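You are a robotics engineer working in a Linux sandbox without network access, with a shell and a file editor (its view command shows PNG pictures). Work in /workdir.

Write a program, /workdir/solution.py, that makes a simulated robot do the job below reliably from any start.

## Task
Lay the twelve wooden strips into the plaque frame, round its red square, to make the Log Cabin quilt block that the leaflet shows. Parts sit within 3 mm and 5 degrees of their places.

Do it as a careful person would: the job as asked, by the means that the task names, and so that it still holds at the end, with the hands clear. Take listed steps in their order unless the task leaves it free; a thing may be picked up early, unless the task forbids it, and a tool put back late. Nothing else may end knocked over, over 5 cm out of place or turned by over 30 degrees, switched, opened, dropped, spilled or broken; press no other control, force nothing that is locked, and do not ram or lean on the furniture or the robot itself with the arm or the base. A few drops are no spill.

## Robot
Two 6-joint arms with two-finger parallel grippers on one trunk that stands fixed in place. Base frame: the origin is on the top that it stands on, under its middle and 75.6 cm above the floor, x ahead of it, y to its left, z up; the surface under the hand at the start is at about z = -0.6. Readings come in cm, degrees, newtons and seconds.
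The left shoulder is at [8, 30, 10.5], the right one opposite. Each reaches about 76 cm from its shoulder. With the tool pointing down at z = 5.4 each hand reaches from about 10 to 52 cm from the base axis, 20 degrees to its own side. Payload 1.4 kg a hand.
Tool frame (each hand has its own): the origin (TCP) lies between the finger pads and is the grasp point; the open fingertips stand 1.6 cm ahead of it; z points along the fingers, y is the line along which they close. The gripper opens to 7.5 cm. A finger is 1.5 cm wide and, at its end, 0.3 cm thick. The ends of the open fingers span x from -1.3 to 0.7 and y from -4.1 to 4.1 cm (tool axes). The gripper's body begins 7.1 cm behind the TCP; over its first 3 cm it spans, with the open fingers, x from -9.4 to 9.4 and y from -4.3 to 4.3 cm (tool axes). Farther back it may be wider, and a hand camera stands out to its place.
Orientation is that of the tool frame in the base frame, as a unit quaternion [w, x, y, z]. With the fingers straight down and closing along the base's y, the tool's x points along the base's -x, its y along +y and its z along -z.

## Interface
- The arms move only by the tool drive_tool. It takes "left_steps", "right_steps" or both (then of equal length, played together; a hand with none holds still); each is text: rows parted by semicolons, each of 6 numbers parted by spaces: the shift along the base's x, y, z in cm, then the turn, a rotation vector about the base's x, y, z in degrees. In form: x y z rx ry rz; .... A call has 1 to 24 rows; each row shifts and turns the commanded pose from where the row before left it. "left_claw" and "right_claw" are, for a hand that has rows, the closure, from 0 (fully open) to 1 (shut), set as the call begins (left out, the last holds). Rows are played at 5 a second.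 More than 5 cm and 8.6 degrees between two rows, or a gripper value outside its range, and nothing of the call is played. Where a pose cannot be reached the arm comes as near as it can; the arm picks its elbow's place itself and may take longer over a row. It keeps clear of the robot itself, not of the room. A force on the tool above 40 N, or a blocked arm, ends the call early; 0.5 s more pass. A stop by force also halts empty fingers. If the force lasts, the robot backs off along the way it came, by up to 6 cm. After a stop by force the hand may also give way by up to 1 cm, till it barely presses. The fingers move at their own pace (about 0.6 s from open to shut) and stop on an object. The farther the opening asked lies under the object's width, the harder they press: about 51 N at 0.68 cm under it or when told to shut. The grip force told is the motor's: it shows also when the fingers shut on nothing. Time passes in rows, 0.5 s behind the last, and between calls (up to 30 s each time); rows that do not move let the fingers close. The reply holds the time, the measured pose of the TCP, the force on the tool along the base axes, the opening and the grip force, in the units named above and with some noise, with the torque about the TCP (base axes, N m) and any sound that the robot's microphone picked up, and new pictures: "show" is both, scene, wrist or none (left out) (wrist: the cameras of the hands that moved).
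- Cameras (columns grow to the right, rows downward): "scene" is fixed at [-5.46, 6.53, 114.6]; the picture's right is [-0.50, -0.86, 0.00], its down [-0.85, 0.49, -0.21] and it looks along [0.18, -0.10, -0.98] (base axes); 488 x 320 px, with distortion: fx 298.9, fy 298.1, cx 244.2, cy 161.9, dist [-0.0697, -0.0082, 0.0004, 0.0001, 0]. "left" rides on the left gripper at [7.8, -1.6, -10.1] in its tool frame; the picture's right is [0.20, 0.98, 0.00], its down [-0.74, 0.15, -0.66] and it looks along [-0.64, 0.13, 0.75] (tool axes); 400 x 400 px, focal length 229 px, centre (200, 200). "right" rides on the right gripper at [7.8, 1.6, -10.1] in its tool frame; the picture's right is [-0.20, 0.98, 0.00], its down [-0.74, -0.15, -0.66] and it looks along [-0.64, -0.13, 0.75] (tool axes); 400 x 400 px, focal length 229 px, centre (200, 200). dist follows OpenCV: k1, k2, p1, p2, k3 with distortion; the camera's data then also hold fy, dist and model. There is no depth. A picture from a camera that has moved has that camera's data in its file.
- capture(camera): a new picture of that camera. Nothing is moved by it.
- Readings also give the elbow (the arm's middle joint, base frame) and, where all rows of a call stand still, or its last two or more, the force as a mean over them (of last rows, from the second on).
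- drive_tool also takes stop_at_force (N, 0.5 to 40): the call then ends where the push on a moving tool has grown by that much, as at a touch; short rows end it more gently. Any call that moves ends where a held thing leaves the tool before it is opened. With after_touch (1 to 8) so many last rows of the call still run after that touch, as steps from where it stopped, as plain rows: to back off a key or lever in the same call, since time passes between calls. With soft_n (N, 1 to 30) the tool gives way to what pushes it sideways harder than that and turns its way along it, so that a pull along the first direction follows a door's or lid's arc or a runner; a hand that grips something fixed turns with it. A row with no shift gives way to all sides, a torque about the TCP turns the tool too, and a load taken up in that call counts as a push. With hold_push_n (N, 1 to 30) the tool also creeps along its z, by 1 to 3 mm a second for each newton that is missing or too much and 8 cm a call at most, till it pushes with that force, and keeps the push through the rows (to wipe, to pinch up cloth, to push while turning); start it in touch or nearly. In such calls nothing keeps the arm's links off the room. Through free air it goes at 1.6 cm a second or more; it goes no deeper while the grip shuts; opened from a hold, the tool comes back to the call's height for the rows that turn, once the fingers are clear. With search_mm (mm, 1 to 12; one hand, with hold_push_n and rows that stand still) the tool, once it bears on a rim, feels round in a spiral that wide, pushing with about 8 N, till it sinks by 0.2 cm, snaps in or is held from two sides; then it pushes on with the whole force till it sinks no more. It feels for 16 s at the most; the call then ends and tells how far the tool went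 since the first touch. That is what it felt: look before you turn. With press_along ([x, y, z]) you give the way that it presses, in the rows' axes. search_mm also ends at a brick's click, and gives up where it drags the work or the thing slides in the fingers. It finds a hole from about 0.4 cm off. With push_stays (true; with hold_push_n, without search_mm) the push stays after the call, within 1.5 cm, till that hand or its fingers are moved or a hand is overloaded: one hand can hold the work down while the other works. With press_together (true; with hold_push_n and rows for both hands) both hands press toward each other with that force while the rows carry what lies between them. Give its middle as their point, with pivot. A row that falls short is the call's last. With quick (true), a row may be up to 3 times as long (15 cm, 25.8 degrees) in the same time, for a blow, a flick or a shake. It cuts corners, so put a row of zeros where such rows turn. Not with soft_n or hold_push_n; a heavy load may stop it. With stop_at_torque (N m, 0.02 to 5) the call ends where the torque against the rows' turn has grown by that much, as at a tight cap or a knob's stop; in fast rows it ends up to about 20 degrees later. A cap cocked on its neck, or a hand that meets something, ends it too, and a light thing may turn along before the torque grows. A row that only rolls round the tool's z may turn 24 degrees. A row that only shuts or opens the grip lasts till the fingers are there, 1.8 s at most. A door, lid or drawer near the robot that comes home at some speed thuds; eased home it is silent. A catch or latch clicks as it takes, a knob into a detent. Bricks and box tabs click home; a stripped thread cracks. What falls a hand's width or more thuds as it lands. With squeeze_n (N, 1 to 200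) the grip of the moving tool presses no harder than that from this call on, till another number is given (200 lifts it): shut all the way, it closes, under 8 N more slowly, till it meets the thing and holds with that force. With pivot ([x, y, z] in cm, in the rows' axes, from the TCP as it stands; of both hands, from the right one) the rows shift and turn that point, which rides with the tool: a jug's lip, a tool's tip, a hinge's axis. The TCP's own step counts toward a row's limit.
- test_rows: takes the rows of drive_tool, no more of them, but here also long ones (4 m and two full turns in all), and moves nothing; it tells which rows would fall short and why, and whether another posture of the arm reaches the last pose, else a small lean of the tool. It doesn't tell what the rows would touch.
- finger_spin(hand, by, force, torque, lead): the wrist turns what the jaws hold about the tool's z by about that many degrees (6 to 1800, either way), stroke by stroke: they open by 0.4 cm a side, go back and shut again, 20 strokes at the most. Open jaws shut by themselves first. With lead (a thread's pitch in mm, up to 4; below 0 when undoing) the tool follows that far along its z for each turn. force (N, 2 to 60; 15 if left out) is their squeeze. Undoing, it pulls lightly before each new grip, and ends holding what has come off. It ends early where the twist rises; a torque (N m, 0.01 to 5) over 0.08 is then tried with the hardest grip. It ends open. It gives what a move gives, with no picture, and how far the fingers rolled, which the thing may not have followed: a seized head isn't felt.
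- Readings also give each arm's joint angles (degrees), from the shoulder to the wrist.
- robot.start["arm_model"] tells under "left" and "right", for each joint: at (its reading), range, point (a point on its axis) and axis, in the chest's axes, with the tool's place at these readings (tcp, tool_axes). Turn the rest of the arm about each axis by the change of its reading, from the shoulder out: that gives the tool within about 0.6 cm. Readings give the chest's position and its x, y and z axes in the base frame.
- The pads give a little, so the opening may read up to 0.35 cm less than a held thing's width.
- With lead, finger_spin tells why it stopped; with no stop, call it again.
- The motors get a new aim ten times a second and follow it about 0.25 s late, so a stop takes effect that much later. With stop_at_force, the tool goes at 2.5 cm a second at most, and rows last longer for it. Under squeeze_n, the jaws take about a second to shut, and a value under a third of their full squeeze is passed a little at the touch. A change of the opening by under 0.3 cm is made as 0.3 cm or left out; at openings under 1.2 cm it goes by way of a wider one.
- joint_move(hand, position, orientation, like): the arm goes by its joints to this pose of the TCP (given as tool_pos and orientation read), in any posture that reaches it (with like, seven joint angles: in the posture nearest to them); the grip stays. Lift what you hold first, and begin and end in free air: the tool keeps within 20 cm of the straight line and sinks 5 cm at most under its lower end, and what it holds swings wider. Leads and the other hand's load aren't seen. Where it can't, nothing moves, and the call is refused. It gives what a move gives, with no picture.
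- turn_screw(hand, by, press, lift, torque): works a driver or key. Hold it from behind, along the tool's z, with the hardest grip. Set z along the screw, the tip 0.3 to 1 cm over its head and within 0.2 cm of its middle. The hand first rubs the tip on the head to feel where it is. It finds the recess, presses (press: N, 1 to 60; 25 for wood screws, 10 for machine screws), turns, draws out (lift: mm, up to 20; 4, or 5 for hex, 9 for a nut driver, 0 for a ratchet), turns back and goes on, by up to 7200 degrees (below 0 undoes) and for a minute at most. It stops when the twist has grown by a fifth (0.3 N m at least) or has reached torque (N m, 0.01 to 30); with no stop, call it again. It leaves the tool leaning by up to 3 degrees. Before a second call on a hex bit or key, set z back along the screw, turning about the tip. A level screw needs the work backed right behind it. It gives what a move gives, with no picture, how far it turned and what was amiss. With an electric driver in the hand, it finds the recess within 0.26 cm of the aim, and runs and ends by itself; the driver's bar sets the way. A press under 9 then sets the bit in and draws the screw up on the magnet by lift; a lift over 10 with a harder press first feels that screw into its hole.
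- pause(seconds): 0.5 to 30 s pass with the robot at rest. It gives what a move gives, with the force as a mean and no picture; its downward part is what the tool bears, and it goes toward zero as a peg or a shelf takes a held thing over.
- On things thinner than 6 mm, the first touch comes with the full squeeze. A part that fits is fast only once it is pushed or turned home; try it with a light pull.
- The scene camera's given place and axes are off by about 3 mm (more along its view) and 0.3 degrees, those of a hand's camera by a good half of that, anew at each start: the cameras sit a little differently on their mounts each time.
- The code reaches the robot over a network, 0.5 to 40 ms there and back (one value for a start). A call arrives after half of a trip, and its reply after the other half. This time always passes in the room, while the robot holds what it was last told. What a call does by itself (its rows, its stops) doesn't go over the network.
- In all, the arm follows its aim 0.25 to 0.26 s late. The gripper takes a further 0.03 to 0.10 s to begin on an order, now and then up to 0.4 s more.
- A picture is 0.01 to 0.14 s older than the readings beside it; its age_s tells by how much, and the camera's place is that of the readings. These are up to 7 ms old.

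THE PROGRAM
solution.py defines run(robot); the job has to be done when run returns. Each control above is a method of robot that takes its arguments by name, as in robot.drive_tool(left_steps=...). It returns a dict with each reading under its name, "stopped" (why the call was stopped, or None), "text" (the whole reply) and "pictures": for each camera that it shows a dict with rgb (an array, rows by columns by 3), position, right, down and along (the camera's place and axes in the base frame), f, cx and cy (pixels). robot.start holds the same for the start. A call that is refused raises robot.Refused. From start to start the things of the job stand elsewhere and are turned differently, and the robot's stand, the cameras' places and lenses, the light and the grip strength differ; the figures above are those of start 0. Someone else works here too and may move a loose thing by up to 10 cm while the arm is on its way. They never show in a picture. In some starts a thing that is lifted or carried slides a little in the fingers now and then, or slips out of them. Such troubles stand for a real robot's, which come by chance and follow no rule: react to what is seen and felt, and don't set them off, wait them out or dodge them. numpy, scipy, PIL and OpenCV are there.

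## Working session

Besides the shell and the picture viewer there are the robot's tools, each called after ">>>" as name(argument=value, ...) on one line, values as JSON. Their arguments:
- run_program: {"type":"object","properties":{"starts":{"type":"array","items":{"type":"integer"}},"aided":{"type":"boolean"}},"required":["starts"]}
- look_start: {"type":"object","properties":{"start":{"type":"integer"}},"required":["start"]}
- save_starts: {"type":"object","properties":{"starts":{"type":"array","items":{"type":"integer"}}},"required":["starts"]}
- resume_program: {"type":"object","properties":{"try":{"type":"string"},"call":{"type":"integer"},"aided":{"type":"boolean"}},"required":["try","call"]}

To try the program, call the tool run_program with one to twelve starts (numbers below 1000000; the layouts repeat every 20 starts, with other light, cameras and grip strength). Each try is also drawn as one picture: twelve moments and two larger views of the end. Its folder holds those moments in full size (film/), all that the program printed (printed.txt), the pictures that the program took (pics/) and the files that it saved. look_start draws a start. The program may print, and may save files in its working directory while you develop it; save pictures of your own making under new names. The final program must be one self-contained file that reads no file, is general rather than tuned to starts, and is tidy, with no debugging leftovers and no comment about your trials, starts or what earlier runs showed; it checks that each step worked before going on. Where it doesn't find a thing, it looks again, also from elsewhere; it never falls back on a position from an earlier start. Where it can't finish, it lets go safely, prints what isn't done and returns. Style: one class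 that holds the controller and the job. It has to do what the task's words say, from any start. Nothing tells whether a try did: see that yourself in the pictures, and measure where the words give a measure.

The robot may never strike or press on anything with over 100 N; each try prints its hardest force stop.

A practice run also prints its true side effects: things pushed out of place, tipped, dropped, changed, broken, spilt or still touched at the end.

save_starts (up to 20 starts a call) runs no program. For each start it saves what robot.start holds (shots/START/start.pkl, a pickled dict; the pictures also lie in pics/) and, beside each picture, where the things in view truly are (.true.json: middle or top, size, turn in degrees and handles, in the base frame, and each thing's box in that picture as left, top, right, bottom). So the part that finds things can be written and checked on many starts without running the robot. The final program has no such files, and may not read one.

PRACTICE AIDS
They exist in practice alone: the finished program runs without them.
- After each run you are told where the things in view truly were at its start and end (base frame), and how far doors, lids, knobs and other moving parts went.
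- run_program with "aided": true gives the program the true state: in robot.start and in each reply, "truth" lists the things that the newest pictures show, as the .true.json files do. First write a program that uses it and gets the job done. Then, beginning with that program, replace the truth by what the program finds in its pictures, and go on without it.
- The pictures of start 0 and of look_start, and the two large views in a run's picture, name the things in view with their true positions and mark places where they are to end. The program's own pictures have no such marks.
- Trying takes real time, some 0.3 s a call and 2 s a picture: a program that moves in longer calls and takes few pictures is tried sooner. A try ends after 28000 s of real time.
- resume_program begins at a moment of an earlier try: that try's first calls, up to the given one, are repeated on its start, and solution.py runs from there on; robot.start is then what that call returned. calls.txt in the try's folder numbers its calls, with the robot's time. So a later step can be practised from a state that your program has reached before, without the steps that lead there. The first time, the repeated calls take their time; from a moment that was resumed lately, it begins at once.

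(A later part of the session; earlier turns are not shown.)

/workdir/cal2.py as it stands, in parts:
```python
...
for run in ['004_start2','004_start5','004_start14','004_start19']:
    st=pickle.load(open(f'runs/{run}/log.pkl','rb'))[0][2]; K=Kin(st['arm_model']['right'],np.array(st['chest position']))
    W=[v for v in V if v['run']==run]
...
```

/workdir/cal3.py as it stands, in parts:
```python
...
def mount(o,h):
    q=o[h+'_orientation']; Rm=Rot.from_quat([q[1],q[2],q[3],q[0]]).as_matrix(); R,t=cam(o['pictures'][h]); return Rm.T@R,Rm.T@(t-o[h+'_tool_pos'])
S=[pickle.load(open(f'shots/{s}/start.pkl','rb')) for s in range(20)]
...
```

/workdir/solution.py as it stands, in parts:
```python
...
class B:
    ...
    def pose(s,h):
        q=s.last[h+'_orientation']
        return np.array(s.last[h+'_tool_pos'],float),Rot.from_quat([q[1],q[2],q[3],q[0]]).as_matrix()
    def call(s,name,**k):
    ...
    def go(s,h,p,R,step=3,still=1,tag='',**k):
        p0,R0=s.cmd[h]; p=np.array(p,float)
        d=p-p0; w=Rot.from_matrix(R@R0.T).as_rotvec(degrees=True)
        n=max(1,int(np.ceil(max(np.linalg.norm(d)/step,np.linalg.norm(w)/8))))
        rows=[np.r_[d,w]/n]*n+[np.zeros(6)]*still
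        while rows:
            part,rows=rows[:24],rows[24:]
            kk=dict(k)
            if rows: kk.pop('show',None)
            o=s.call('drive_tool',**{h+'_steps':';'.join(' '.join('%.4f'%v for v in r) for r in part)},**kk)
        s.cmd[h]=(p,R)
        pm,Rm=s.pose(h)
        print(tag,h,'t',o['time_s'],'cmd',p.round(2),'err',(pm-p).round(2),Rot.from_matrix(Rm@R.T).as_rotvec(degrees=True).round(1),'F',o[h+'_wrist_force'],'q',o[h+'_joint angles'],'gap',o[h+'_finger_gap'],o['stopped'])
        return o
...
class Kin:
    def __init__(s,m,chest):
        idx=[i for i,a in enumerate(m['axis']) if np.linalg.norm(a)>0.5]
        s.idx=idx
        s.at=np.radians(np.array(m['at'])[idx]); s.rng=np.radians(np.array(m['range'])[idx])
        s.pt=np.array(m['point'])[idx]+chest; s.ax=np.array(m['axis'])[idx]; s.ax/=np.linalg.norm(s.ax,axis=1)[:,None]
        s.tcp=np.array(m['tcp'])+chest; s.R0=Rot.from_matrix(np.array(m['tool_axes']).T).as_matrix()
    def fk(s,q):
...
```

```bash
cd /workdir; df -h . | tail -1; python3 -c "import scipy,cv2,numpy;print(scipy.__version__,cv2.__version__,numpy.__version__)"
mkdir -p src; cat > src/00_head.py <<'E'
"""Lays twelve strips round the red square of a plaque frame (Log Cabin block).

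Units are cm and degrees; poses are 4 x 4 matrices in the base frame. A strip's
own x runs along it, y across it and z through its thickness.
"""
from itertools import product
from types import SimpleNamespace

import cv2
import numpy as np
from numpy.linalg import inv, norm
from scipy.ndimage import gaussian_filter1d
from scipy.spatial.transform import Rotation

HANDS = ("right", "left")

# The kit.
PITCH, WIDTH, THICK = 2.45, 2.4, 1.7
FRAME_OUTER, FRAME_INNER = 10.4, 8.625
FLOOR, RIM, TOP = 1.6, 2.4, 3.3
BOARD = 0.8
BEVEL = 0.03

# The leaflet's block in laying order: name, length in cells, middle in cells
# (x away from the reader, y to the left) and the side that faces the rim.
BLOCK = [
    ("short cream", 1, (0, -1), (0, -1)),
    ("long cream", 2, (-1, -0.5), (-1, 0)),
    ("short teal", 2, (-0.5, 1), (0, 1)),
    ("long teal", 3, (1, 0), (1, 0)),
    ("short yellow", 3, (0, -2), (0, -1)),
    ("long yellow", 4, (-2, -0.5), (-1, 0)),
    ("short blue", 4, (-0.5, 2), (0, 1)),
    ("long blue", 5, (2, 0), (1, 0)),
    ("short orange", 5, (0, -3), (0, -1)),
    ("long orange", 6, (-3, -0.5), (-1, 0)),
    ("short purple", 6, (-0.5, 3), (0, 1)),
    ("long purple", 7, (3, 0), (1, 0)),
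]

# The gripper. A finger's outline is given as tool x, distance behind its pad, tool z.
FULL_GAP, TIP = 7.5, 1.6
FINGER = np.array([(-2.76, 0.05, -0.99), (-0.58, 0.0, 1.51), (0.69, 0.025, 1.574),
                   (0.6, 0.244, 1.656), (0.612, 0.741, -1.204), (0.614, 1.609, -3.279)])
FINGER_ROOT = np.array([(0.6, 2.9, -5.6), (0.6, 2.9, -7.0), (-7.0, 0.0, -7.0), (-7.0, 0.0, -5.0)])
DOWN = np.diag([-1.0, 1.0, -1.0, 1.0])
CORNERS = np.array(list(product((-1.0, 1.0), repeat=3)))


def shift(x=0.0, y=0.0, z=0.0):
    pose = np.eye(4)
    pose[:3, 3] = x, y, z
    return pose


def turn(axis, degrees):
    i, j = {"x": (1, 2), "y": (2, 0), "z": (0, 1)}[axis]
    cos, sin = np.cos(np.radians(degrees)), np.sin(np.radians(degrees))
    pose = np.eye(4)
    pose[i, i], pose[i, j], pose[j, i], pose[j, j] = cos, -sin, sin, cos
    return pose


def stepped(pose, step):
    """The pose after a shift and a turn about its origin, both in base axes."""
    out = pose.copy()
    out[:3, 3] += step[:3]
    out[:3, :3] = cv2.Rodrigues(np.radians(step[3:]))[0] @ pose[:3, :3]
    return out


def step_between(start, end):
    spin = Rotation.from_matrix(end[:3, :3] @ start[:3, :3].T).as_rotvec(degrees=True)
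    return np.r_[end[:3, 3] - start[:3, 3], spin]


def apply(pose, points):
    return np.asarray(points) @ pose[:3, :3].T + pose[:3, 3]


def wrap(degrees, period=360):
    return (degrees + period / 2) % period - period / 2


def heading(vector):
    return np.degrees(np.arctan2(vector[1], vector[0]))


def slopes(function, at):
    """The Jacobian of a function."""
    value = function(at)
    return np.array([(function(at + 0.01 * unit) - value) / 0.01 for unit in np.eye(len(at))]).T


E
cat > src/10_arm.py <<'E'
    # ---------------------------------------------------------------- arms

    def make_arm(self, hand):
        """Link geometry of an arm, with the links as complex numbers in its plane."""
        model = self.reading["arm_model"][hand]
        used = [i for i, axis in enumerate(model["axis"]) if norm(axis) > 0.5]
        at, axes = np.array(model["at"])[used], np.array(model["axis"])[used]
        chest = np.array(self.reading["chest position"])
        points = np.array(model["point"])[used] + chest
        ahead = np.cross(axes[1], (0, 0, 1))
        wrist = points[4] + axes[4] * ((points[5] - points[4]) @ axes[4])
        flat = np.array([(p - points[0]) @ ahead + 1j * p[2] for p in (*points[1:4], wrist)])
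        camera = self.camera_pose(self.reading["pictures"][hand])
        return SimpleNamespace(
            used=used, limits=np.array(model["range"])[used], base=points[0, :2],
            signs=np.sign([axes[0, 2], axes[4] @ ahead, axes[5, 2]]), shoulder=flat[0],
            links=np.diff(flat) * np.exp(1j * np.radians(np.cumsum(at[1:4]))),
            wrist=np.array(model["tool_axes"]) @ (wrist - model["tcp"] - chest),
            mount=inv(self.read_pose(hand)) @ camera, mount_error=np.zeros(3), holding=None)

    def forward(self, hand, joints):
        arm = self.arms[hand]
        swing, lean, roll = arm.signs * (joints[0], joints[4] - 90, joints[5])
        pitches = np.cumsum(joints[1:4])
        wrist = arm.shoulder + arm.links @ np.exp(-1j * np.radians(pitches))
        return (shift(*arm.base) @ turn("z", swing) @ shift(wrist.real, 0, wrist.imag)
                @ turn("y", pitches[2] - 180) @ turn("x", lean) @ turn("z", roll)
                @ DOWN @ shift(*-arm.wrist))

    def inverse(self, hand, pose):
        """Joint angles for a tool pose; beyond reach the arm comes out straight."""
        arm = self.arms[hand]
        wrist = apply(pose, arm.wrist) - (*arm.base, 0)
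        swing = heading(wrist)
        rest = turn("z", -swing) @ pose @ DOWN
        pitch = heading((rest[2, 2], rest[0, 2])) + 180
        lean = -np.degrees(np.arcsin(np.clip(rest[1, 2], -1, 1)))
        roll = heading((rest[1, 1], rest[1, 0]))
        span = (norm(wrist[:2]) + 1j * wrist[2] - arm.shoulder
                - arm.links[2] * np.exp(-1j * np.radians(pitch)))
        upper, fore = abs(arm.links[:2])
        cos = (upper ** 2 + abs(span) ** 2 - fore ** 2) / (2 * upper * abs(span))
        elbow = upper * np.exp(1j * (np.angle(span) + np.arccos(np.clip(cos, -1, 1))))
        first, second = np.angle(arm.links[:2] / (elbow, span - elbow), deg=True)
        second = first + wrap(second - first - 90) + 90
        swing, lean, roll = arm.signs * (swing, lean, roll)
        return np.array([swing, first, second - first, wrap(pitch - second), lean + 90, roll])

    def errors(self, hand, belief=None):
        """An arm's estimated joint offsets and the shift of its base."""
        own = (self.belief if belief is None else belief)[4 + 9 * HANDS.index(hand):]
        return own[:6], shift(*own[6:9])

    def to_true(self, hand, pose, belief=None):
        offsets, moved = self.errors(hand, belief)
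        return moved @ self.forward(hand, self.inverse(hand, pose) + offsets)

    def joints_for(self, hand, pose):
        """The joint readings at which the tool truly has this pose."""
        offsets, moved = self.errors(hand)
        return self.inverse(hand, inv(moved) @ pose) - offsets

    def reaches(self, hand, pose, margin=4.0):
        read = self.joints_for(hand, pose)
        both = np.array([read, read + self.errors(hand)[0]])
        low, high = self.arms[hand].limits.T
        return bool((both > low + margin).all() and (both < high - margin).all()
                    and both[:, 2].min() > 24 + margin)

    def read_pose(self, hand):
        pose = shift(*self.reading[hand + "_tool_pos"])
        pose[:3, :3] = Rotation.from_quat(np.roll(self.reading[hand + "_orientation"], -1)).as_matrix()
        return pose

    def tool(self, hand):
        return self.to_true(hand, self.read_pose(hand))

    def gap(self, hand):
        return self.reading[hand + "_finger_gap"]

    def rows_through(self, hand, poses, pace=None):
        """Rows from where the tool is through true poses, at pace cm a row."""
        rows, last = [], self.read_pose(hand)
        for pose in poses:
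            aim = self.forward(hand, self.joints_for(hand, pose))
            step = step_between(last, aim)
            count = int(max(norm(step[:3]) / pace, norm(step[3:]) / 8)) + 1 if pace else 1
            rows += [step / count] * count
            last = aim
        return rows

    @staticmethod
    def text_of(rows):
        return "; ".join(" ".join(f"{value:.3f}" for value in row) for row in rows)

    def play(self, hand, rows, gap=None, **options):
        """Plays rows, with the fingers set to gap; tells whether all of them ran."""
        if gap is not None:
            options[hand + "_claw"] = float(np.clip(1 - gap / FULL_GAP, 0, 1))
        for first in range(0, len(rows), 24):
            options[hand + "_steps"] = self.text_of(rows[first:first + 24])
            self.reading = self.robot.drive_tool(**options)
            if self.reading["stopped"] or "out of reach" in self.reading["text"]:
                return False
        return True

    def move(self, hand, poses, pace=3.0, **options):
        return self.play(hand, self.rows_through(hand, poses, pace) + [np.zeros(6)], **options)

    def set_gap(self, hand, gap, **options):
        return self.play(hand, [np.zeros(6)] * 3, gap, **options)

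    def arc(self, hand, start, end):
        """Poses along which the joints turn evenly and the height changes evenly."""
        first, last = self.inverse(hand, start), self.inverse(hand, end)
        count = int(abs(last - first).max() / 12) + 1
        poses = []
        for part in np.arange(1, count + 1) / count:
            pose = self.forward(hand, first + part * (last - first))
            pose[2, 3] = start[2, 3] + part * (end[2, 3] - start[2, 3])
            poses.append(pose)
        return poses

    def outlook(self, hand, bearing, distance, roll=0.0):
        """A high pose, at a bearing and distance from the arm's base, to look from."""
        tilt = max(0.0, 2.0 * (distance - 33))
        return (shift(*self.arms[hand].base) @ turn("z", bearing) @ shift(distance, 0, 12)
                @ turn("y", -tilt) @ turn("z", roll) @ DOWN)

E
cat > src/05_init.py <<'E'
class LogCabin:
    def __init__(self, robot):
        self.robot = robot
        self.reading = robot.start
        self.arms = {hand: self.make_arm(hand) for hand in HANDS}
        self.belief = np.zeros(22)

    @staticmethod
    def camera_pose(picture):
        pose = shift(*picture["position"])
        axes = np.array([picture["right"], picture["down"], picture["along"]]).T
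        pose[:3, :3] = Rotation.from_matrix(axes).as_matrix()
        return pose

E
cat > src/90_job.py <<'E'
    def work(self):
        for hand,views in (("right",[(-8,40,0),(-32,40,0),(-55,30,0),(-100,18,0),(-50,18,0),(-15,28,0),(0,17,0),(75,26,0),(35,20,0),(28,28,-28),(15,28,70),(30,38,-20),(-20,28,0)]),
                           ("left",[(-25,36,0),(-42,40,0),(-58,42,0),(-52,44,-30),(-50,28,0),(-80,30,0),(-85,18,0),(-40,18,0),(-10,24,0)])):
            for i,v in enumerate(views):
                T=self.outlook(hand,*v)
                assert self.reaches(hand,T),(hand,v)
                ok=self.move(hand,self.arc(hand,self.tool(hand),T),gap=7.5 if i in(2,4,7) else 0)
                if not ok: print(hand,v,self.reading["stopped"],[v for k,v in self.reading.items() if 'reach' in k])
                self.robot.capture(camera=hand)


def run(robot):
    LogCabin(robot).work()
E
cat > harness.py <<'E'


import pickle as _pk, time as _tm, copy as _cp
class _Proxy:
    def __init__(s, r):
        s._r=r; s.start=r.start; s.Refused=r.Refused; s.log=[]; s.job=None; s.npic=0; s.ncall=0; s.truth={}; s._add('start',{},r.start)
    def _add(s,n,k,o):
        o=dict(o); o['pictures']={c:{a:b for a,b in p.items() if a!='rgb'} for c,p in o.get('pictures',{}).items()}
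        if n!='start': s.npic+=len(o['pictures']); s.ncall+=1
        for t in o.get('truth',[]): s.truth[t['name']]=t
        st=None
        if s.job is not None and n=='capture':
            st=_cp.deepcopy({a:b for a,b in vars(s.job).items() if a not in('robot','reading','views','ground','mosaic')})
        s.log.append((n,k,o,st))
    def __getattr__(s,n):
        f=getattr(s._r,n)
        def g(**k):
            o=f(**k); s._add(n,k,o)
            if n=='drive_tool':
                odd={a:b for a,b in o.items() if not(a.startswith(('left_','right_','chest','time','text','pictures','truth')) or 'allow' in a or b is None)}
                if odd: trace('  !!',odd)
            return o
        return g
_TR=[]; _P=[None]
def trace(*a):
    p=_P[0]
    f=lambda x: np.array2string(x,precision=2,suppress_small=True,max_line_width=300) if isinstance(x,np.ndarray) else ('%.2f'%x if isinstance(x,float) else str(x))
    line=' '.join(f(x) for x in a)
    if p is None: print(line); return
    _TR.append(f'[c{p.ncall} p{p.npic-1}] '+line)
def truth(name):
    t=_P[0] and (_P[0].truth.get(name) or _P[0].truth.get(name+' strip'))
    return f"<{t['centre']} y{t['yaw']} t{t['tilt']}>" if t else ''
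def run(robot):
    p=_P[0]=_Proxy(robot); t0=_tm.time(); c0=_tm.process_time()
    try:
        p.job=LogCabin(p); p.job.work()
    finally:
        trace('real',_tm.time()-t0,'cpu',_tm.process_time()-c0)
        _pk.dump(p.log,open('log.pkl','wb')); open('trace.txt','w').write('\n'.join(_TR)+'\n')
E
cat > mk.py <<'E'
import glob,sys,re
s=''.join(open(f).read() for f in sorted(glob.glob('/workdir/src/*.py')))
open('/workdir/dev.py','w').write(s+open('/workdir/harness.py').read())
if len(sys.argv)>1: s+=open('/workdir/harness.py').read()
else: s=''.join(l for l in s.splitlines(True) if not re.match(r'\s*trace\(',l))
open('/workdir/solution.py','w').write(s)
E
python3 mk.py dbg; python3 - <<'E'
from dev import *
import pickle
L=pickle.load(open('runs/004_start2/log.pkl','rb'))
j=LogCabin(SimpleNamespace(start=L[0][2]))
for h in HANDS:
    e=[]
    for n,k,o in L:
        j.reading=o; q=np.array(o[h+'_joint angles'])[j.arms[h].used]
        e.append(np.r_[j.inverse(h,j.read_pose(h))-q,step_between(j.read_pose(h),j.tool(h))])
    print(abs(np.array(e)).max(0).round(2), j.arms[h].wrist, np.angle(j.arms[h].links,deg=True))
print([j.reaches('right',j.outlook('right',0,d)) for d in range(12,54,2)])
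E
```

```text
/dev/vda        252G  1.7G   80G   3% /
1.16.1 4.12.0 2.3.5
[0.09 0.13 0.15 0.14 0.08 0.13 0.   0.   0.   0.   0.   0.  ] [-4.39666486e+00 -1.83374979e-04 -1.66240558e+01] [ 90.0003189  103.76902352  89.97532762]
[0.07 0.06 0.13 0.15 0.08 0.12 0.   0.   0.   0.   0.   0.  ] [-4.40436047e+00  5.76865775e-03 -1.66304873e+01] [ 90.0106154  103.76683331  90.03580091]
[True, True, True, True, True, True, True, True, True, True, True, True, True, True, True, True, True, True, True, True, True]
```

>>> run_program(starts=[0,22,5,26,8,29,10,14,15,36,17,39], aided=true)

```text
start 0: the program ran to its end; ended at 53 s after 44 calls; force stops 0; side effects: none; picture: runs/005_start0/film.png
truly, at the start (base frame, cm): plaque frame middle [23.7, -18.2, 1.1], turned -94.0 degrees; short cream strip middle [21.9, 9.0, 1.1], turned -21.0 degrees; long cream strip middle [17.4, -43.2, 1.1], turned -126.0 degrees; short teal strip middle [2.5, 9.8, 0.3], turned 32.0 degrees; long teal strip middle [-2.3, -49.2, 0.3], turned 83.0 degrees; short yellow strip middle [34.8, -33.9, 0.8], turned -171.0 degrees; long yellow strip middle [36.7, 2.7, 1.1], turned -6.0 degrees; short blue strip middle [16.9, -36.5, 1.1], turned -6.0 degrees; long blue strip middle [30.8, -43.9, 1.1], turned -6.0 degrees; short orange strip middle [22.2, 4.2, 1.1], turned -6.0 degrees; long orange strip middle [30.2, -51.7, 1.1], turned 0.0 degrees; short purple strip middle [33.7, -3.0, 1.1], turned -6.0 degrees; long purple strip middle [33.7, 9.1, 1.1], turned -6.0 degrees; doll quilt middle [40.9, 25.3, 1.5], its own corners [[38.6, 29.2, -0.5], [30.9, 16.7, 0.7], [46.0, 15.9, -0.5], [43.3, 34.0, 0.0]], 28% lying open; second strip board middle [24.2, -43.3, -0.2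], turned -96.0 degrees; first strip board middle [28.8, 3.5, -0.2], turned -96.0 degrees
truly, at the end (base frame, cm): plaque frame middle [23.7, -18.2, 1.1], turned -94.0 degrees; short cream strip middle [21.9, 9.0, 1.1], turned -21.0 degrees; short teal strip middle [2.5, 9.8, 0.3], turned 32.0 degrees; long teal strip middle [-2.3, -49.2, 0.3], turned 83.0 degrees; short yellow strip middle [34.8, -33.9, 0.8], turned -171.0 degrees; long yellow strip middle [36.7, 2.7, 1.1], turned -6.0 degrees; short blue strip middle [16.9, -36.5, 1.1], turned -6.0 degrees; long blue strip middle [30.8, -43.9, 1.1], turned -6.0 degrees; short orange strip middle [22.2, 4.2, 1.1], turned -6.0 degrees; long orange strip middle [30.2, -51.7, 1.1], turned 0.0 degrees; short purple strip middle [33.7, -3.0, 1.1], turned -6.0 degrees; long purple strip middle [33.7, 9.1, 1.1], turned -6.0 degrees; second strip board middle [24.2, -43.3, -0.2], turned -96.0 degrees; doll quilt middle [40.9, 25.3, 1.5], its own corners [[38.6, 29.2, -0.5], [30.9, 16.7, 0.7], [46.0, 15.9, -0.5], [43.3, 34.0, 0.0]], 28% lying open; first strip board middle [28.8, 3.5, -0.2], turned -96.0 degrees; log cabin leaflet middle [52.6, -20.8, 12.7], turned -93.0 degrees

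start 22: the program ran to its end; ended at 50 s after 44 calls; force stops 0; side effects: none; picture: runs/005_start22/film.png
truly, at the start (base frame, cm): plaque frame middle [34.0, -15.3, 1.2], turned -84.0 degrees; short cream strip middle [29.5, 2.3, 1.2], turned -135.0 degrees; long cream strip middle [27.8, -41.8, 1.2], turned 119.0 degrees; short teal strip middle [14.1, 18.9, 0.4], turned 104.0 degrees; short yellow strip middle [47.3, -32.5, 1.2], turned 13.0 degrees; long yellow strip middle [41.9, 8.1, 1.2], turned 7.0 degrees; short blue strip middle [35.4, -30.4, 0.8], turned -163.0 degrees; long blue strip middle [46.2, -38.9, 1.2], turned 13.0 degrees; short orange strip middle [27.4, 6.3, 1.2], turned 7.0 degrees; long orange strip middle [43.7, -50.5, 1.0], turned 46.0 degrees; short purple strip middle [40.2, 1.8, 1.2], turned 7.0 degrees; long purple strip middle [40.7, 12.9, 1.2], turned -180.0 degrees; doll quilt middle [41.0, 31.1, 1.7], its own corners [[37.9, 34.3, -0.3], [33.2, 20.4, 0.9], [48.1, 23.0, -0.3], [41.4, 40.1, 0.1]], 28% lying open; second strip board middle [39.6, -40.3, 0.0], turned -77.0 degrees; first strip board middle [34.0, 7.1, 0.0], turned -83.0 degrees; log cabin leaflet middle [62.2, -13.1, 12.9], turned -83.0 degrees
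truly, at the end (base frame, cm): plaque frame middle [34.0, -15.3, 1.2], turned -84.0 degrees; short cream strip middle [29.5, 2.3, 1.2], turned -135.0 degrees; long cream strip middle [27.8, -41.8, 1.2], turned 119.0 degrees; short teal strip middle [14.1, 18.9, 0.4], turned 104.0 degrees; long teal strip middle [26.8, -49.1, 1.0], turned 126.0 degrees; short yellow strip middle [47.3, -32.5, 1.2], turned 13.0 degrees; long yellow strip middle [41.9, 8.1, 1.2], turned 7.0 degrees; short blue strip middle [35.4, -30.4, 0.8], turned -163.0 degrees; long blue strip middle [46.2, -38.9, 1.2], turned 13.0 degrees; short orange strip middle [27.4, 6.3, 1.2], turned 7.0 degrees; long orange strip middle [43.7, -50.5, 1.0], turned 46.0 degrees; short purple strip middle [40.2, 1.8, 1.2], turned 7.0 degrees; long purple strip middle [40.7, 12.9, 1.2], turned -180.0 degrees; second strip board middle [39.6, -40.3, 0.0], turned -77.0 degrees; doll quilt middle [41.0, 31.1, 1.7], its own corners [[37.9, 34.3, -0.3], [33.2, 20.4, 0.9], [48.1, 23.0, -0.3], [41.4, 40.1, 0.1]], 28% lying open; first strip board middle [34.0, 7.1, 0.0], turned -83.0 degrees

start 5: the program ran to its end; ended at 50 s after 44 calls; force stops 0; side effects: none; picture: runs/005_start5/film.png
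truly, at the start (base frame, cm): plaque frame middle [37.6, -12.2, 0.9], turned -87.0 degrees; short cream strip middle [24.6, 3.1, 0.9], turned 7.0 degrees; long cream strip middle [30.6, -37.5, 0.9], turned 7.0 degrees; short teal strip middle [15.5, 10.7, 0.1], turned 13.0 degrees; long teal strip middle [19.6, -42.9, 0.1], turned 179.0 degrees; short yellow strip middle [49.3, -29.2, 0.9], turned 7.0 degrees; long yellow strip middle [43.2, 11.3, 0.9], turned 7.0 degrees; short blue strip middle [37.6, -32.3, 0.9], turned 101.0 degrees; long blue strip middle [41.8, -45.4, 0.9], turned 98.0 degrees; short orange strip middle [28.7, 9.6, 0.9], turned 7.0 degrees; long orange strip middle [49.9, -45.0, 0.9], turned -49.0 degrees; short purple strip middle [41.5, 5.1, 0.9], turned 7.0 degrees; long purple strip middle [38.9, 16.9, 0.9], turned 7.0 degrees; doll quilt middle [42.5, 34.3, 1.4], its own corners [[39.4, 37.6, -0.6], [34.6, 23.7, 0.6], [49.5, 26.2, -0.6], [42.9, 43.3, -0.2]], 28% lying open; second strip board middle [40.9, -36.3, -0.3], turned -83.0 degrees; first strip board middle [35.4, 10.4, -0.3], turned -83.0 degrees
truly, at the end (base frame, cm): plaque frame middle [37.6, -12.2, 0.9], turned -87.0 degrees; short cream strip middle [24.6, 3.1, 0.9], turned 7.0 degrees; long cream strip middle [30.6, -37.5, 0.9], turned 7.0 degrees; short teal strip middle [15.5, 10.7, 0.1], turned 13.0 degrees; long teal strip middle [19.6, -42.9, 0.1], turned 179.0 degrees; short yellow strip middle [49.3, -29.2, 0.9], turned 7.0 degrees; long yellow strip middle [43.2, 11.3, 0.9], turned 7.0 degrees; short blue strip middle [37.6, -32.3, 0.9], turned 101.0 degrees; long blue strip middle [41.8, -45.4, 0.9], turned 98.0 degrees; short orange strip middle [28.7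, 9.6, 0.9], turned 7.0 degrees; long orange strip middle [49.9, -45.0, 0.9], turned -49.0 degrees; short purple strip middle [41.5, 5.1, 0.9], turned 7.0 degrees; long purple strip middle [38.9, 16.9, 0.9], turned 7.0 degrees; second strip board middle [40.9, -36.3, -0.3], turned -83.0 degrees; doll quilt middle [42.5, 34.3, 1.4], its own corners [[39.4, 37.6, -0.6], [34.6, 23.7, 0.6], [49.5, 26.2, -0.6], [42.9, 43.3, -0.2]], 28% lying open; first strip board middle [35.4, 10.4, -0.3], turned -83.0 degrees

start 26: the program ran to its end; ended at 52 s after 44 calls; force stops 0; side effects: none; picture: runs/005_start26/film.png
truly, at the start (base frame, cm): plaque frame middle [36.5, -10.8, 1.0], turned -94.0 degrees; short cream strip middle [27.9, 19.2, 1.0], turned -58.0 degrees; long cream strip middle [27.6, -32.5, 1.0], turned 1.0 degrees; short teal strip middle [14.2, 16.5, 0.2], turned 79.0 degrees; long teal strip middle [22.9, -41.9, 0.7], turned -125.0 degrees; short yellow strip middle [47.0, -26.2, 1.0], turned 1.0 degrees; long yellow strip middle [44.9, 14.8, 1.0], turned 1.0 degrees; short blue strip middle [29.9, -26.5, 1.0], turned 1.0 degrees; long blue strip middle [44.6, -32.2, 1.0], turned 1.0 degrees; short orange strip middle [30.3, 14.5, 1.0], turned 1.0 degrees; long orange strip middle [40.3, -42.9, 0.8], turned 35.0 degrees; short purple strip middle [26.0, 5.0, 1.0], turned 14.0 degrees; long purple strip middle [41.1, 20.7, 1.0], turned 1.0 degrees; second strip board middle [37.9, -32.3, -0.2], turned -89.0 degrees; doll quilt middle [46.4, 37.8, 1.5], its own corners [[43.7, 41.3, -0.5], [37.5, 28.0, 0.7], [52.6, 29.0, -0.5], [47.7, 46.7, -0.1]], 28% lying open; first strip board middle [37.0, 14.7, -0.2], turned -89.0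 degrees
truly, at the end (base frame, cm): plaque frame middle [36.5, -10.8, 1.0], turned -94.0 degrees; short cream strip middle [27.9, 19.2, 1.0], turned -58.0 degrees; long cream strip middle [27.6, -32.5, 1.0], turned 1.0 degrees; short teal strip middle [14.2, 16.5, 0.2], turned 79.0 degrees; long teal strip middle [22.9, -41.9, 0.7], turned -125.0 degrees; short yellow strip middle [47.0, -26.2, 1.0], turned 1.0 degrees; long yellow strip middle [44.9, 14.8, 1.0], turned 1.0 degrees; short blue strip middle [29.9, -26.5, 1.0], turned 1.0 degrees; long blue strip middle [44.6, -32.2, 1.0], turned 1.0 degrees; short orange strip middle [30.3, 14.5, 1.0], turned 1.0 degrees; long orange strip middle [40.3, -42.9, 0.8], turned 35.0 degrees; short purple strip middle [26.0, 5.0, 1.0], turned 14.0 degrees; long purple strip middle [41.1, 20.7, 1.0], turned 1.0 degrees; second strip board middle [37.9, -32.3, -0.2], turned -89.0 degrees; first strip board middle [37.0, 14.7, -0.2], turned -89.0 degrees; doll quilt middle [46.4, 37.8, 1.5], its own corners [[43.7, 41.3, -0.5], [37.5, 28.0, 0.7], [52.6, 29.0, -0.5], [47.7, 46.7, -0.1]], 28% lying open

start 8: the program ran to its end; ended at 50 s after 44 calls; force stops 0; side effects: none; picture: runs/005_start8/film.png
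truly, at the start (base frame, cm): plaque frame middle [31.3, -15.5, 0.8], turned -88.0 degrees; short cream strip middle [25.5, 0.4, 0.8], turned 175.0 degrees; long cream strip middle [30.1, -44.7, 0.8], turned 108.0 degrees; short teal strip middle [9.4, 15.2, 0.0], turned 26.0 degrees; long teal strip middle [21.3, -45.6, 0.7], turned -5.0 degrees; short yellow strip middle [44.2, -32.6, 0.8], turned 2.0 degrees; long yellow strip middle [39.6, 8.9, 0.8], turned -14.0 degrees; short blue strip middle [27.3, -30.5, 0.8], turned -21.0 degrees; long blue strip middle [42.0, -38.6, 0.8], turned 2.0 degrees; short orange strip middle [26.7, 7.8, 0.8], turned 2.0 degrees; long orange strip middle [39.7, -49.9, 0.6], turned 141.0 degrees; short purple strip middle [39.1, 2.3, 0.8], turned 2.0 degrees; long purple strip middle [37.4, 14.2, 0.8], turned 2.0 degrees; doll quilt middle [42.4, 31.3, 1.3], its own corners [[39.6, 34.9, -0.7], [33.6, 21.4, 0.5], [48.7, 22.7, -0.7], [43.5, 40.3, -0.3]], 28% lying open; second strip board middle [35.3, -38.9, -0.4], turned -88.0 degrees; log cabin leaflet middle [59.9, -21.2, 12.4], turned -88.0 degrees
truly, at the end (base frame, cm): plaque frame middle [31.3, -15.5, 0.8], turned -88.0 degrees; short cream strip middle [25.5, 0.4, 0.8], turned 175.0 degrees; long cream strip middle [30.1, -44.7, 0.8], turned 108.0 degrees; short teal strip middle [9.4, 15.2, 0.0], turned 26.0 degrees; long teal strip middle [21.3, -45.6, 0.7], turned -5.0 degrees; short yellow strip middle [44.2, -32.6, 0.8], turned 2.0 degrees; long yellow strip middle [39.6, 8.9, 0.8], turned -14.0 degrees; short blue strip middle [27.3, -30.5, 0.8], turned -21.0 degrees; long blue strip middle [42.0, -38.6, 0.8], turned 2.0 degrees; short orange strip middle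 [26.7, 7.8, 0.8], turned 2.0 degrees; long orange strip middle [39.7, -49.9, 0.6], turned 141.0 degrees; short purple strip middle [39.1, 2.3, 0.8], turned 2.0 degrees; long purple strip middle [37.4, 14.2, 0.8], turned 2.0 degrees; second strip board middle [35.3, -38.9, -0.4], turned -88.0 degrees; doll quilt middle [42.4, 31.3, 1.3], its own corners [[39.6, 34.9, -0.7], [33.6, 21.4, 0.5], [48.7, 22.7, -0.7], [43.5, 40.3, -0.3]], 28% lying open; first strip board middle [33.4, 8.1, -0.4], turned -88.0 degrees

start 29: the program ran to its end; ended at 52 s after 44 calls; force stops 0; side effects: none; picture: runs/005_start29/film.png
truly, at the start (base frame, cm): plaque frame middle [36.1, -21.8, 1.4], turned -86.0 degrees; short cream strip middle [26.2, -5.0, 1.4], turned 4.0 degrees; long cream strip middle [30.5, -45.8, 1.4], turned 4.0 degrees; short teal strip middle [21.7, 17.1, 0.6], turned 3.0 degrees; long teal strip middle [33.7, -56.4, 1.1], turned 29.0 degrees; short yellow strip middle [50.5, -37.6, 1.4], turned 147.0 degrees; long yellow strip middle [45.2, 2.4, 1.4], turned 4.0 degrees; short blue strip middle [37.3, -37.8, 1.4], turned -36.0 degrees; long blue strip middle [47.5, -44.5, 1.4], turned 4.0 degrees; short orange strip middle [30.6, 1.3, 1.4], turned 4.0 degrees; long orange strip middle [47.1, -54.0, 1.4], turned -158.0 degrees; short purple strip middle [38.0, -6.2, 1.4], turned -156.0 degrees; long purple strip middle [41.1, 8.1, 1.4], turned 4.0 degrees; doll quilt middle [45.4, 25.4, 1.9], its own corners [[42.5, 28.8, -0.1], [37.1, 15.1, 1.1], [52.1, 17.0, -0.1], [46.2, 34.4, 0.3]], 28% lying open; second strip board middle [40.9, -45.0, 0.2], turned -86.0 degrees; log cabin leaflet middle [65.1, -19.8, 13.0], turned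 -85.0 degrees
truly, at the end (base frame, cm): plaque frame middle [36.1, -21.8, 1.4], turned -86.0 degrees; short cream strip middle [26.2, -5.0, 1.4], turned 4.0 degrees; long cream strip middle [30.5, -45.8, 1.4], turned 4.0 degrees; short teal strip middle [21.7, 17.1, 0.6], turned 3.0 degrees; long teal strip middle [33.7, -56.4, 1.1], turned 29.0 degrees; short yellow strip middle [50.5, -37.6, 1.4], turned 147.0 degrees; long yellow strip middle [45.2, 2.4, 1.4], turned 4.0 degrees; short blue strip middle [37.3, -37.8, 1.4], turned -36.0 degrees; short orange strip middle [30.6, 1.3, 1.4], turned 4.0 degrees; long orange strip middle [47.1, -54.0, 1.4], turned -158.0 degrees; short purple strip middle [38.0, -6.2, 1.4], turned -156.0 degrees; long purple strip middle [41.1, 8.1, 1.4], turned 4.0 degrees; second strip board middle [40.9, -45.0, 0.2], turned -86.0 degrees; doll quilt middle [45.4, 25.4, 1.9], its own corners [[42.5, 28.8, -0.1], [37.1, 15.1, 1.1], [52.1, 17.0, -0.1], [46.2, 34.4, 0.3]], 28% lying open; first strip board middle [37.3, 1.8, 0.2], turned -86.0 degrees; log cabin leaflet middle [65.1, -19.8, 13.0], turned -85.0 degrees

start 10: the program ran to its end; ended at 52 s after 44 calls; force stops 0; side effects: none; picture: runs/005_start10/film.png
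truly, at the start (base frame, cm): plaque frame middle [36.4, -16.5, 1.5], turned -88.0 degrees; short cream strip middle [31.9, 0.2, 1.5], turned 21.0 degrees; long cream strip middle [35.0, -52.6, 0.7], turned -31.0 degrees; short teal strip middle [14.7, 16.7, 0.7], turned -88.0 degrees; short yellow strip middle [45.2, -35.4, 1.5], turned -1.0 degrees; long yellow strip middle [44.7, 5.6, 1.5], turned -1.0 degrees; short blue strip middle [28.2, -35.1, 1.5], turned -1.0 degrees; long blue strip middle [37.8, -40.2, 1.5], turned -9.0 degrees; short orange strip middle [27.5, 13.1, 1.5], turned 111.0 degrees; long orange strip middle [41.3, -47.4, 1.5], turned -1.0 degrees; short purple strip middle [42.2, -0.4, 1.5], turned -1.0 degrees; long purple strip middle [41.1, 11.6, 1.5], turned -1.0 degrees; doll quilt middle [47.1, 28.5, 2.0], its own corners [[44.5, 32.1, 0.0], [37.8, 19.0, 1.2], [52.9, 19.5, 0.0], [48.7, 37.3, 0.4]], 28% lying open; second strip board middle [36.0, -41.3, 0.3], turned -91.0 degrees; log cabin leaflet middle [61.8, -18.2, 13.1], turned -91.0 degrees; first strip board middle [36.8, 5.7, 0.3], turned -91.0 degrees
truly, at the end (base frame, cm): plaque frame middle [36.4, -16.5, 1.5], turned -88.0 degrees; short cream strip middle [31.9, 0.2, 1.5], turned 21.0 degrees; long cream strip middle [35.0, -52.6, 0.7], turned -31.0 degrees; short teal strip middle [14.7, 16.7, 0.7], turned -88.0 degrees; short yellow strip middle [45.2, -35.4, 1.5], turned -1.0 degrees; long yellow strip middle [44.7, 5.6, 1.5], turned -1.0 degrees; short blue strip middle [28.2, -35.1, 1.5], turned -1.0 degrees; long blue strip middle [37.8, -40.2, 1.5], turned -9.0 degrees; short orange strip middle [27.5, 13.1, 1.5], turned 111.0 degrees; long orange strip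 middle [41.3, -47.4, 1.5], turned -1.0 degrees; short purple strip middle [42.2, -0.4, 1.5], turned -1.0 degrees; long purple strip middle [41.1, 11.6, 1.5], turned -1.0 degrees; second strip board middle [36.0, -41.3, 0.3], turned -91.0 degrees; doll quilt middle [47.1, 28.5, 2.0], its own corners [[44.5, 32.1, 0.0], [37.8, 19.0, 1.2], [52.9, 19.5, 0.0], [48.7, 37.3, 0.4]], 28% lying open; first strip board middle [36.8, 5.7, 0.3], turned -91.0 degrees; log cabin leaflet middle [61.8, -18.2, 13.1], turned -91.0 degrees

start 14: the program ran to its end; ended at 50 s after 44 calls; force stops 0; side effects: none; picture: runs/005_start14/film.png
truly, at the start (base frame, cm): plaque frame middle [31.9, -18.2, 1.1], turned -85.0 degrees; long cream strip middle [40.0, -51.8, 0.7], turned 172.0 degrees; short teal strip middle [11.3, 12.5, 0.3], turned -147.0 degrees; long teal strip middle [23.0, -51.1, 1.0], turned 46.0 degrees; short yellow strip middle [43.5, -35.3, 1.1], turned 0.0 degrees; long yellow strip middle [42.1, 5.7, 1.1], turned 0.0 degrees; short blue strip middle [26.4, -35.4, 1.1], turned 0.0 degrees; long blue strip middle [41.0, -41.3, 1.1], turned 0.0 degrees; short orange strip middle [27.5, 5.7, 1.1], turned 0.0 degrees; long orange strip middle [39.8, -47.3, 1.1], turned 0.0 degrees; short purple strip middle [40.1, -2.6, 1.1], turned -1.0 degrees; long purple strip middle [37.9, 13.3, 1.1], turned -6.0 degrees; doll quilt middle [43.9, 28.6, 1.5], its own corners [[41.3, 32.2, -0.5], [34.9, 19.0, 0.7], [50.0, 19.8, -0.5], [45.4, 37.5, 0.0]], 28% lying open; second strip board middle [34.3, -41.3, -0.2], turned -90.0 degrees; log cabin leaflet middle [59.5, -20.3, 12.7], turned -91.0 degrees; first strip board middle [34.2, 5.7,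 -0.2], turned -90.0 degrees
truly, at the end (base frame, cm): plaque frame middle [31.9, -18.2, 1.1], turned -85.0 degrees; long cream strip middle [40.0, -51.8, 0.7], turned 172.0 degrees; short teal strip middle [11.3, 12.5, 0.3], turned -147.0 degrees; long teal strip middle [23.0, -51.1, 1.0], turned 46.0 degrees; short yellow strip middle [43.5, -35.3, 1.1], turned 0.0 degrees; long yellow strip middle [42.1, 5.7, 1.1], turned 0.0 degrees; short blue strip middle [26.4, -35.4, 1.1], turned 0.0 degrees; long blue strip middle [41.0, -41.3, 1.1], turned 0.0 degrees; short orange strip middle [27.5, 5.7, 1.1], turned 0.0 degrees; long orange strip middle [39.8, -47.3, 1.1], turned 0.0 degrees; short purple strip middle [40.1, -2.6, 1.1], turned -1.0 degrees; long purple strip middle [37.9, 13.3, 1.1], turned -6.0 degrees; second strip board middle [34.3, -41.3, -0.2], turned -90.0 degrees; doll quilt middle [43.9, 28.6, 1.5], its own corners [[41.3, 32.2, -0.5], [34.9, 19.0, 0.7], [50.0, 19.8, -0.5], [45.4, 37.5, 0.0]], 28% lying open; first strip board middle [34.2, 5.7, -0.2], turned -90.0 degrees; log cabin leaflet middle [59.5, -20.3, 12.7], turned -91.0 degrees

start 15: the program ran to its end; ended at 52 s after 44 calls; force stops 0; side effects: none; picture: runs/005_start15/film.png
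truly, at the start (base frame, cm): plaque frame middle [26.6, -21.2, 1.4], turned -91.0 degrees; short cream strip middle [15.0, -4.7, 1.0], turned 2.0 degrees; long cream strip middle [22.4, -46.1, 1.4], turned 137.0 degrees; short teal strip middle [8.9, 2.9, 0.6], turned 44.0 degrees; long teal strip middle [0.6, -48.2, 0.6], turned -3.0 degrees; short yellow strip middle [34.4, -36.5, 1.1], turned -173.0 degrees; long yellow strip middle [38.6, -0.1, 1.4], turned -3.0 degrees; short blue strip middle [20.8, -40.3, 1.4], turned -3.0 degrees; long blue strip middle [35.1, -47.0, 1.4], turned -3.0 degrees; short orange strip middle [23.9, 0.6, 1.4], turned -3.0 degrees; long orange strip middle [34.2, -58.2, 1.2], turned 128.0 degrees; short purple strip middle [33.1, -5.5, 1.4], turned 164.0 degrees; long purple strip middle [35.2, 6.0, 1.4], turned -3.0 degrees; doll quilt middle [41.6, 22.7, 1.8], its own corners [[39.1, 26.4, -0.2], [32.0, 13.5, 1.0], [47.2, 13.5, -0.2], [43.5, 31.5, 0.3]], 28% lying open; second strip board middle [28.4, -46.7, 0.2], turned -93.0 degrees; first strip board middle [30.6, 0.2, 0.2], turned -93.0 degrees
truly, at the end (base frame, cm): plaque frame middle [26.6, -21.2, 1.4], turned -91.0 degrees; short cream strip middle [15.0, -4.7, 1.0], turned 2.0 degrees; long cream strip middle [22.4, -46.1, 1.4], turned 137.0 degrees; short teal strip middle [8.9, 2.9, 0.6], turned 44.0 degrees; long teal strip middle [0.6, -48.2, 0.6], turned -3.0 degrees; short yellow strip middle [34.4, -36.5, 1.1], turned -173.0 degrees; long yellow strip middle [38.6, -0.1, 1.4], turned -3.0 degrees; short blue strip middle [20.8, -40.3, 1.4], turned -3.0 degrees; long blue strip middle [35.1, -47.0, 1.4], turned -3.0 degrees; short orange strip middle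 [23.9, 0.6, 1.4], turned -3.0 degrees; long orange strip middle [34.2, -58.2, 1.2], turned 128.0 degrees; short purple strip middle [33.1, -5.5, 1.4], turned 164.0 degrees; long purple strip middle [35.2, 6.0, 1.4], turned -3.0 degrees; second strip board middle [28.4, -46.7, 0.2], turned -93.0 degrees; doll quilt middle [41.6, 22.7, 1.8], its own corners [[39.1, 26.4, -0.2], [32.0, 13.5, 1.0], [47.2, 13.5, -0.2], [43.5, 31.5, 0.3]], 28% lying open; log cabin leaflet middle [55.0, -24.4, 13.0], turned -93.0 degrees

start 36: the program ran to its end; ended at 51 s after 44 calls; force stops 0; side effects: none; picture: runs/005_start36/film.png
truly, at the start (base frame, cm): plaque frame middle [34.0, -11.0, 1.5], turned 19.0 degrees; short cream strip middle [26.2, 5.2, 1.5], turned 170.0 degrees; long cream strip middle [32.2, -37.5, 1.5], turned -44.0 degrees; short teal strip middle [22.8, 20.7, 1.5], turned -10.0 degrees; long teal strip middle [23.8, -45.0, 1.2], turned -148.0 degrees; short yellow strip middle [46.5, -26.9, 1.5], turned 5.0 degrees; long yellow strip middle [41.6, 13.9, 1.5], turned 5.0 degrees; short blue strip middle [29.5, -28.4, 1.5], turned 5.0 degrees; long blue strip middle [42.2, -32.9, 1.5], turned 169.0 degrees; short orange strip middle [27.0, 12.5, 1.5], turned 5.0 degrees; long orange strip middle [43.9, -39.1, 1.5], turned 5.0 degrees; short purple strip middle [39.7, 7.7, 1.5], turned 5.0 degrees; long purple strip middle [37.4, 19.5, 1.5], turned 5.0 degrees; doll quilt middle [41.5, 36.9, 2.0], its own corners [[38.5, 40.2, 0.0], [33.2, 26.5, 1.2], [48.2, 28.6, 0.0], [42.1, 45.8, 0.4]], 28% lying open; second strip board middle [37.9, -33.7, 0.3], turned -85.0 degrees; first strip board middle [33.7, 13.1, 0.3], turned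 -85.0 degrees
truly, at the end (base frame, cm): plaque frame middle [34.0, -11.0, 1.5], turned 19.0 degrees; short cream strip middle [26.2, 5.2, 1.5], turned 170.0 degrees; long cream strip middle [32.2, -37.5, 1.5], turned -44.0 degrees; short teal strip middle [22.8, 20.7, 1.5], turned -10.0 degrees; long teal strip middle [23.8, -45.0, 1.2], turned -148.0 degrees; short yellow strip middle [46.5, -26.9, 1.5], turned 5.0 degrees; long yellow strip middle [41.6, 13.9, 1.5], turned 5.0 degrees; short blue strip middle [29.5, -28.4, 1.5], turned 5.0 degrees; long blue strip middle [42.2, -32.9, 1.5], turned 169.0 degrees; short orange strip middle [27.0, 12.5, 1.5], turned 5.0 degrees; long orange strip middle [43.9, -39.1, 1.5], turned 5.0 degrees; short purple strip middle [39.7, 7.7, 1.5], turned 5.0 degrees; long purple strip middle [37.4, 19.5, 1.5], turned 5.0 degrees; second strip board middle [37.9, -33.7, 0.3], turned -85.0 degrees; first strip board middle [33.7, 13.1, 0.3], turned -85.0 degrees; doll quilt middle [41.5, 36.9, 2.0], its own corners [[38.5, 40.2, 0.0], [33.2, 26.5, 1.2], [48.2, 28.6, 0.0], [42.1, 45.8, 0.4]], 28% lying open

start 17: the program ran to its end; ended at 51 s after 44 calls; force stops 0; side effects: none; picture: runs/005_start17/film.png
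truly, at the start (base frame, cm): plaque frame middle [29.5, -14.9, 1.5], turned 170.0 degrees; short cream strip middle [26.1, 0.5, 1.5], turned -64.0 degrees; long cream strip middle [33.1, -48.2, 1.1], turned -180.0 degrees; short teal strip middle [11.5, 13.0, 0.7], turned 116.0 degrees; long teal strip middle [24.0, -41.3, 1.5], turned 31.0 degrees; short yellow strip middle [44.4, -32.0, 1.5], turned 0.0 degrees; long yellow strip middle [43.1, 9.0, 1.5], turned 0.0 degrees; short blue strip middle [27.3, -32.1, 1.5], turned 0.0 degrees; long blue strip middle [41.9, -38.1, 1.5], turned 0.0 degrees; short orange strip middle [28.5, 8.9, 1.5], turned 0.0 degrees; long orange strip middle [40.7, -44.1, 1.5], turned 0.0 degrees; short purple strip middle [40.6, 2.9, 1.5], turned 0.0 degrees; long purple strip middle [39.4, 14.9, 1.5], turned 0.0 degrees; doll quilt middle [45.0, 31.9, 2.0], its own corners [[42.3, 35.5, 0.0], [35.9, 22.2, 1.2], [51.0, 23.0, 0.0], [46.4, 40.8, 0.4]], 28% lying open; second strip board middle [35.2, -38.1, 0.3], turned -90.0 degrees; first strip board middle [35.2, 8.9, 0.3], turned -90.0 degrees
truly, at the end (base frame, cm): plaque frame middle [29.5, -14.9, 1.5], turned 170.0 degrees; short cream strip middle [26.1, 0.5, 1.5], turned -64.0 degrees; long cream strip middle [33.1, -48.2, 1.1], turned -180.0 degrees; short teal strip middle [11.5, 13.0, 0.7], turned 116.0 degrees; long teal strip middle [24.0, -41.3, 1.5], turned 31.0 degrees; short yellow strip middle [44.4, -32.0, 1.5], turned 0.0 degrees; long yellow strip middle [43.1, 9.0, 1.5], turned 0.0 degrees; short blue strip middle [27.3, -32.1, 1.5], turned 0.0 degrees; long blue strip middle [41.9, -38.1, 1.5], turned 0.0 degrees; short orange strip middle [28.5,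 8.9, 1.5], turned 0.0 degrees; long orange strip middle [40.7, -44.1, 1.5], turned 0.0 degrees; short purple strip middle [40.6, 2.9, 1.5], turned 0.0 degrees; long purple strip middle [39.4, 14.9, 1.5], turned 0.0 degrees; second strip board middle [35.2, -38.1, 0.3], turned -90.0 degrees; doll quilt middle [45.0, 31.9, 2.0], its own corners [[42.3, 35.5, 0.0], [35.9, 22.2, 1.2], [51.0, 23.0, 0.0], [46.4, 40.8, 0.4]], 28% lying open; first strip board middle [35.2, 8.9, 0.3], turned -90.0 degrees

start 39: the program ran to its end; ended at 50 s after 44 calls; force stops 0; side effects: none; picture: runs/005_start39/film.png
truly, at the start (base frame, cm): plaque frame middle [32.9, -17.8, 1.4], turned -86.0 degrees; short cream strip middle [19.8, -4.4, 1.1], turned 172.0 degrees; long cream strip middle [32.3, -43.3, 1.4], turned 175.0 degrees; short teal strip middle [17.7, 12.7, 1.1], turned -81.0 degrees; long teal strip middle [11.3, -46.0, 0.6], turned 101.0 degrees; short yellow strip middle [44.4, -35.1, 1.4], turned 4.0 degrees; long yellow strip middle [40.1, 4.9, 1.4], turned -2.0 degrees; short blue strip middle [26.1, -34.6, 1.4], turned -9.0 degrees; long blue strip middle [42.4, -41.2, 1.4], turned 4.0 degrees; short orange strip middle [25.5, 5.3, 1.4], turned -2.0 degrees; long orange strip middle [42.7, -50.8, 1.3], turned 152.0 degrees; short purple strip middle [37.5, -1.0, 1.4], turned -2.0 degrees; long purple strip middle [36.6, 11.0, 1.4], turned -2.0 degrees; doll quilt middle [40.6, 28.8, 1.9], its own corners [[37.6, 32.2, -0.1], [32.2, 18.5, 1.1], [47.2, 20.3, -0.1], [41.4, 37.7, 0.3]], 28% lying open; second strip board middle [35.7, -41.7, 0.2], turned -86.0 degrees; log cabin leaflet middle [59.4, -16.4, 13.0], turned -86.0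 degrees
truly, at the end (base frame, cm): plaque frame middle [32.9, -17.8, 1.4], turned -86.0 degrees; short cream strip middle [19.8, -4.4, 1.1], turned 172.0 degrees; long cream strip middle [32.3, -43.3, 1.4], turned 175.0 degrees; short teal strip middle [17.7, 12.7, 1.1], turned -81.0 degrees; long teal strip middle [11.3, -46.0, 0.6], turned 101.0 degrees; short yellow strip middle [44.4, -35.1, 1.4], turned 4.0 degrees; long yellow strip middle [40.1, 4.9, 1.4], turned -2.0 degrees; short blue strip middle [26.1, -34.6, 1.4], turned -9.0 degrees; long blue strip middle [42.4, -41.2, 1.4], turned 4.0 degrees; short orange strip middle [25.5, 5.3, 1.4], turned -2.0 degrees; long orange strip middle [42.7, -50.8, 1.3], turned 152.0 degrees; short purple strip middle [37.5, -1.0, 1.4], turned -2.0 degrees; long purple strip middle [36.6, 11.0, 1.4], turned -2.0 degrees; second strip board middle [35.7, -41.7, 0.2], turned -86.0 degrees; doll quilt middle [40.6, 28.8, 1.9], its own corners [[37.6, 32.2, -0.1], [32.2, 18.5, 1.1], [47.2, 20.3, -0.1], [41.4, 37.7, 0.3]], 28% lying open; first strip board middle [32.2, 5.2, 0.2], turned -92.0 degrees
```

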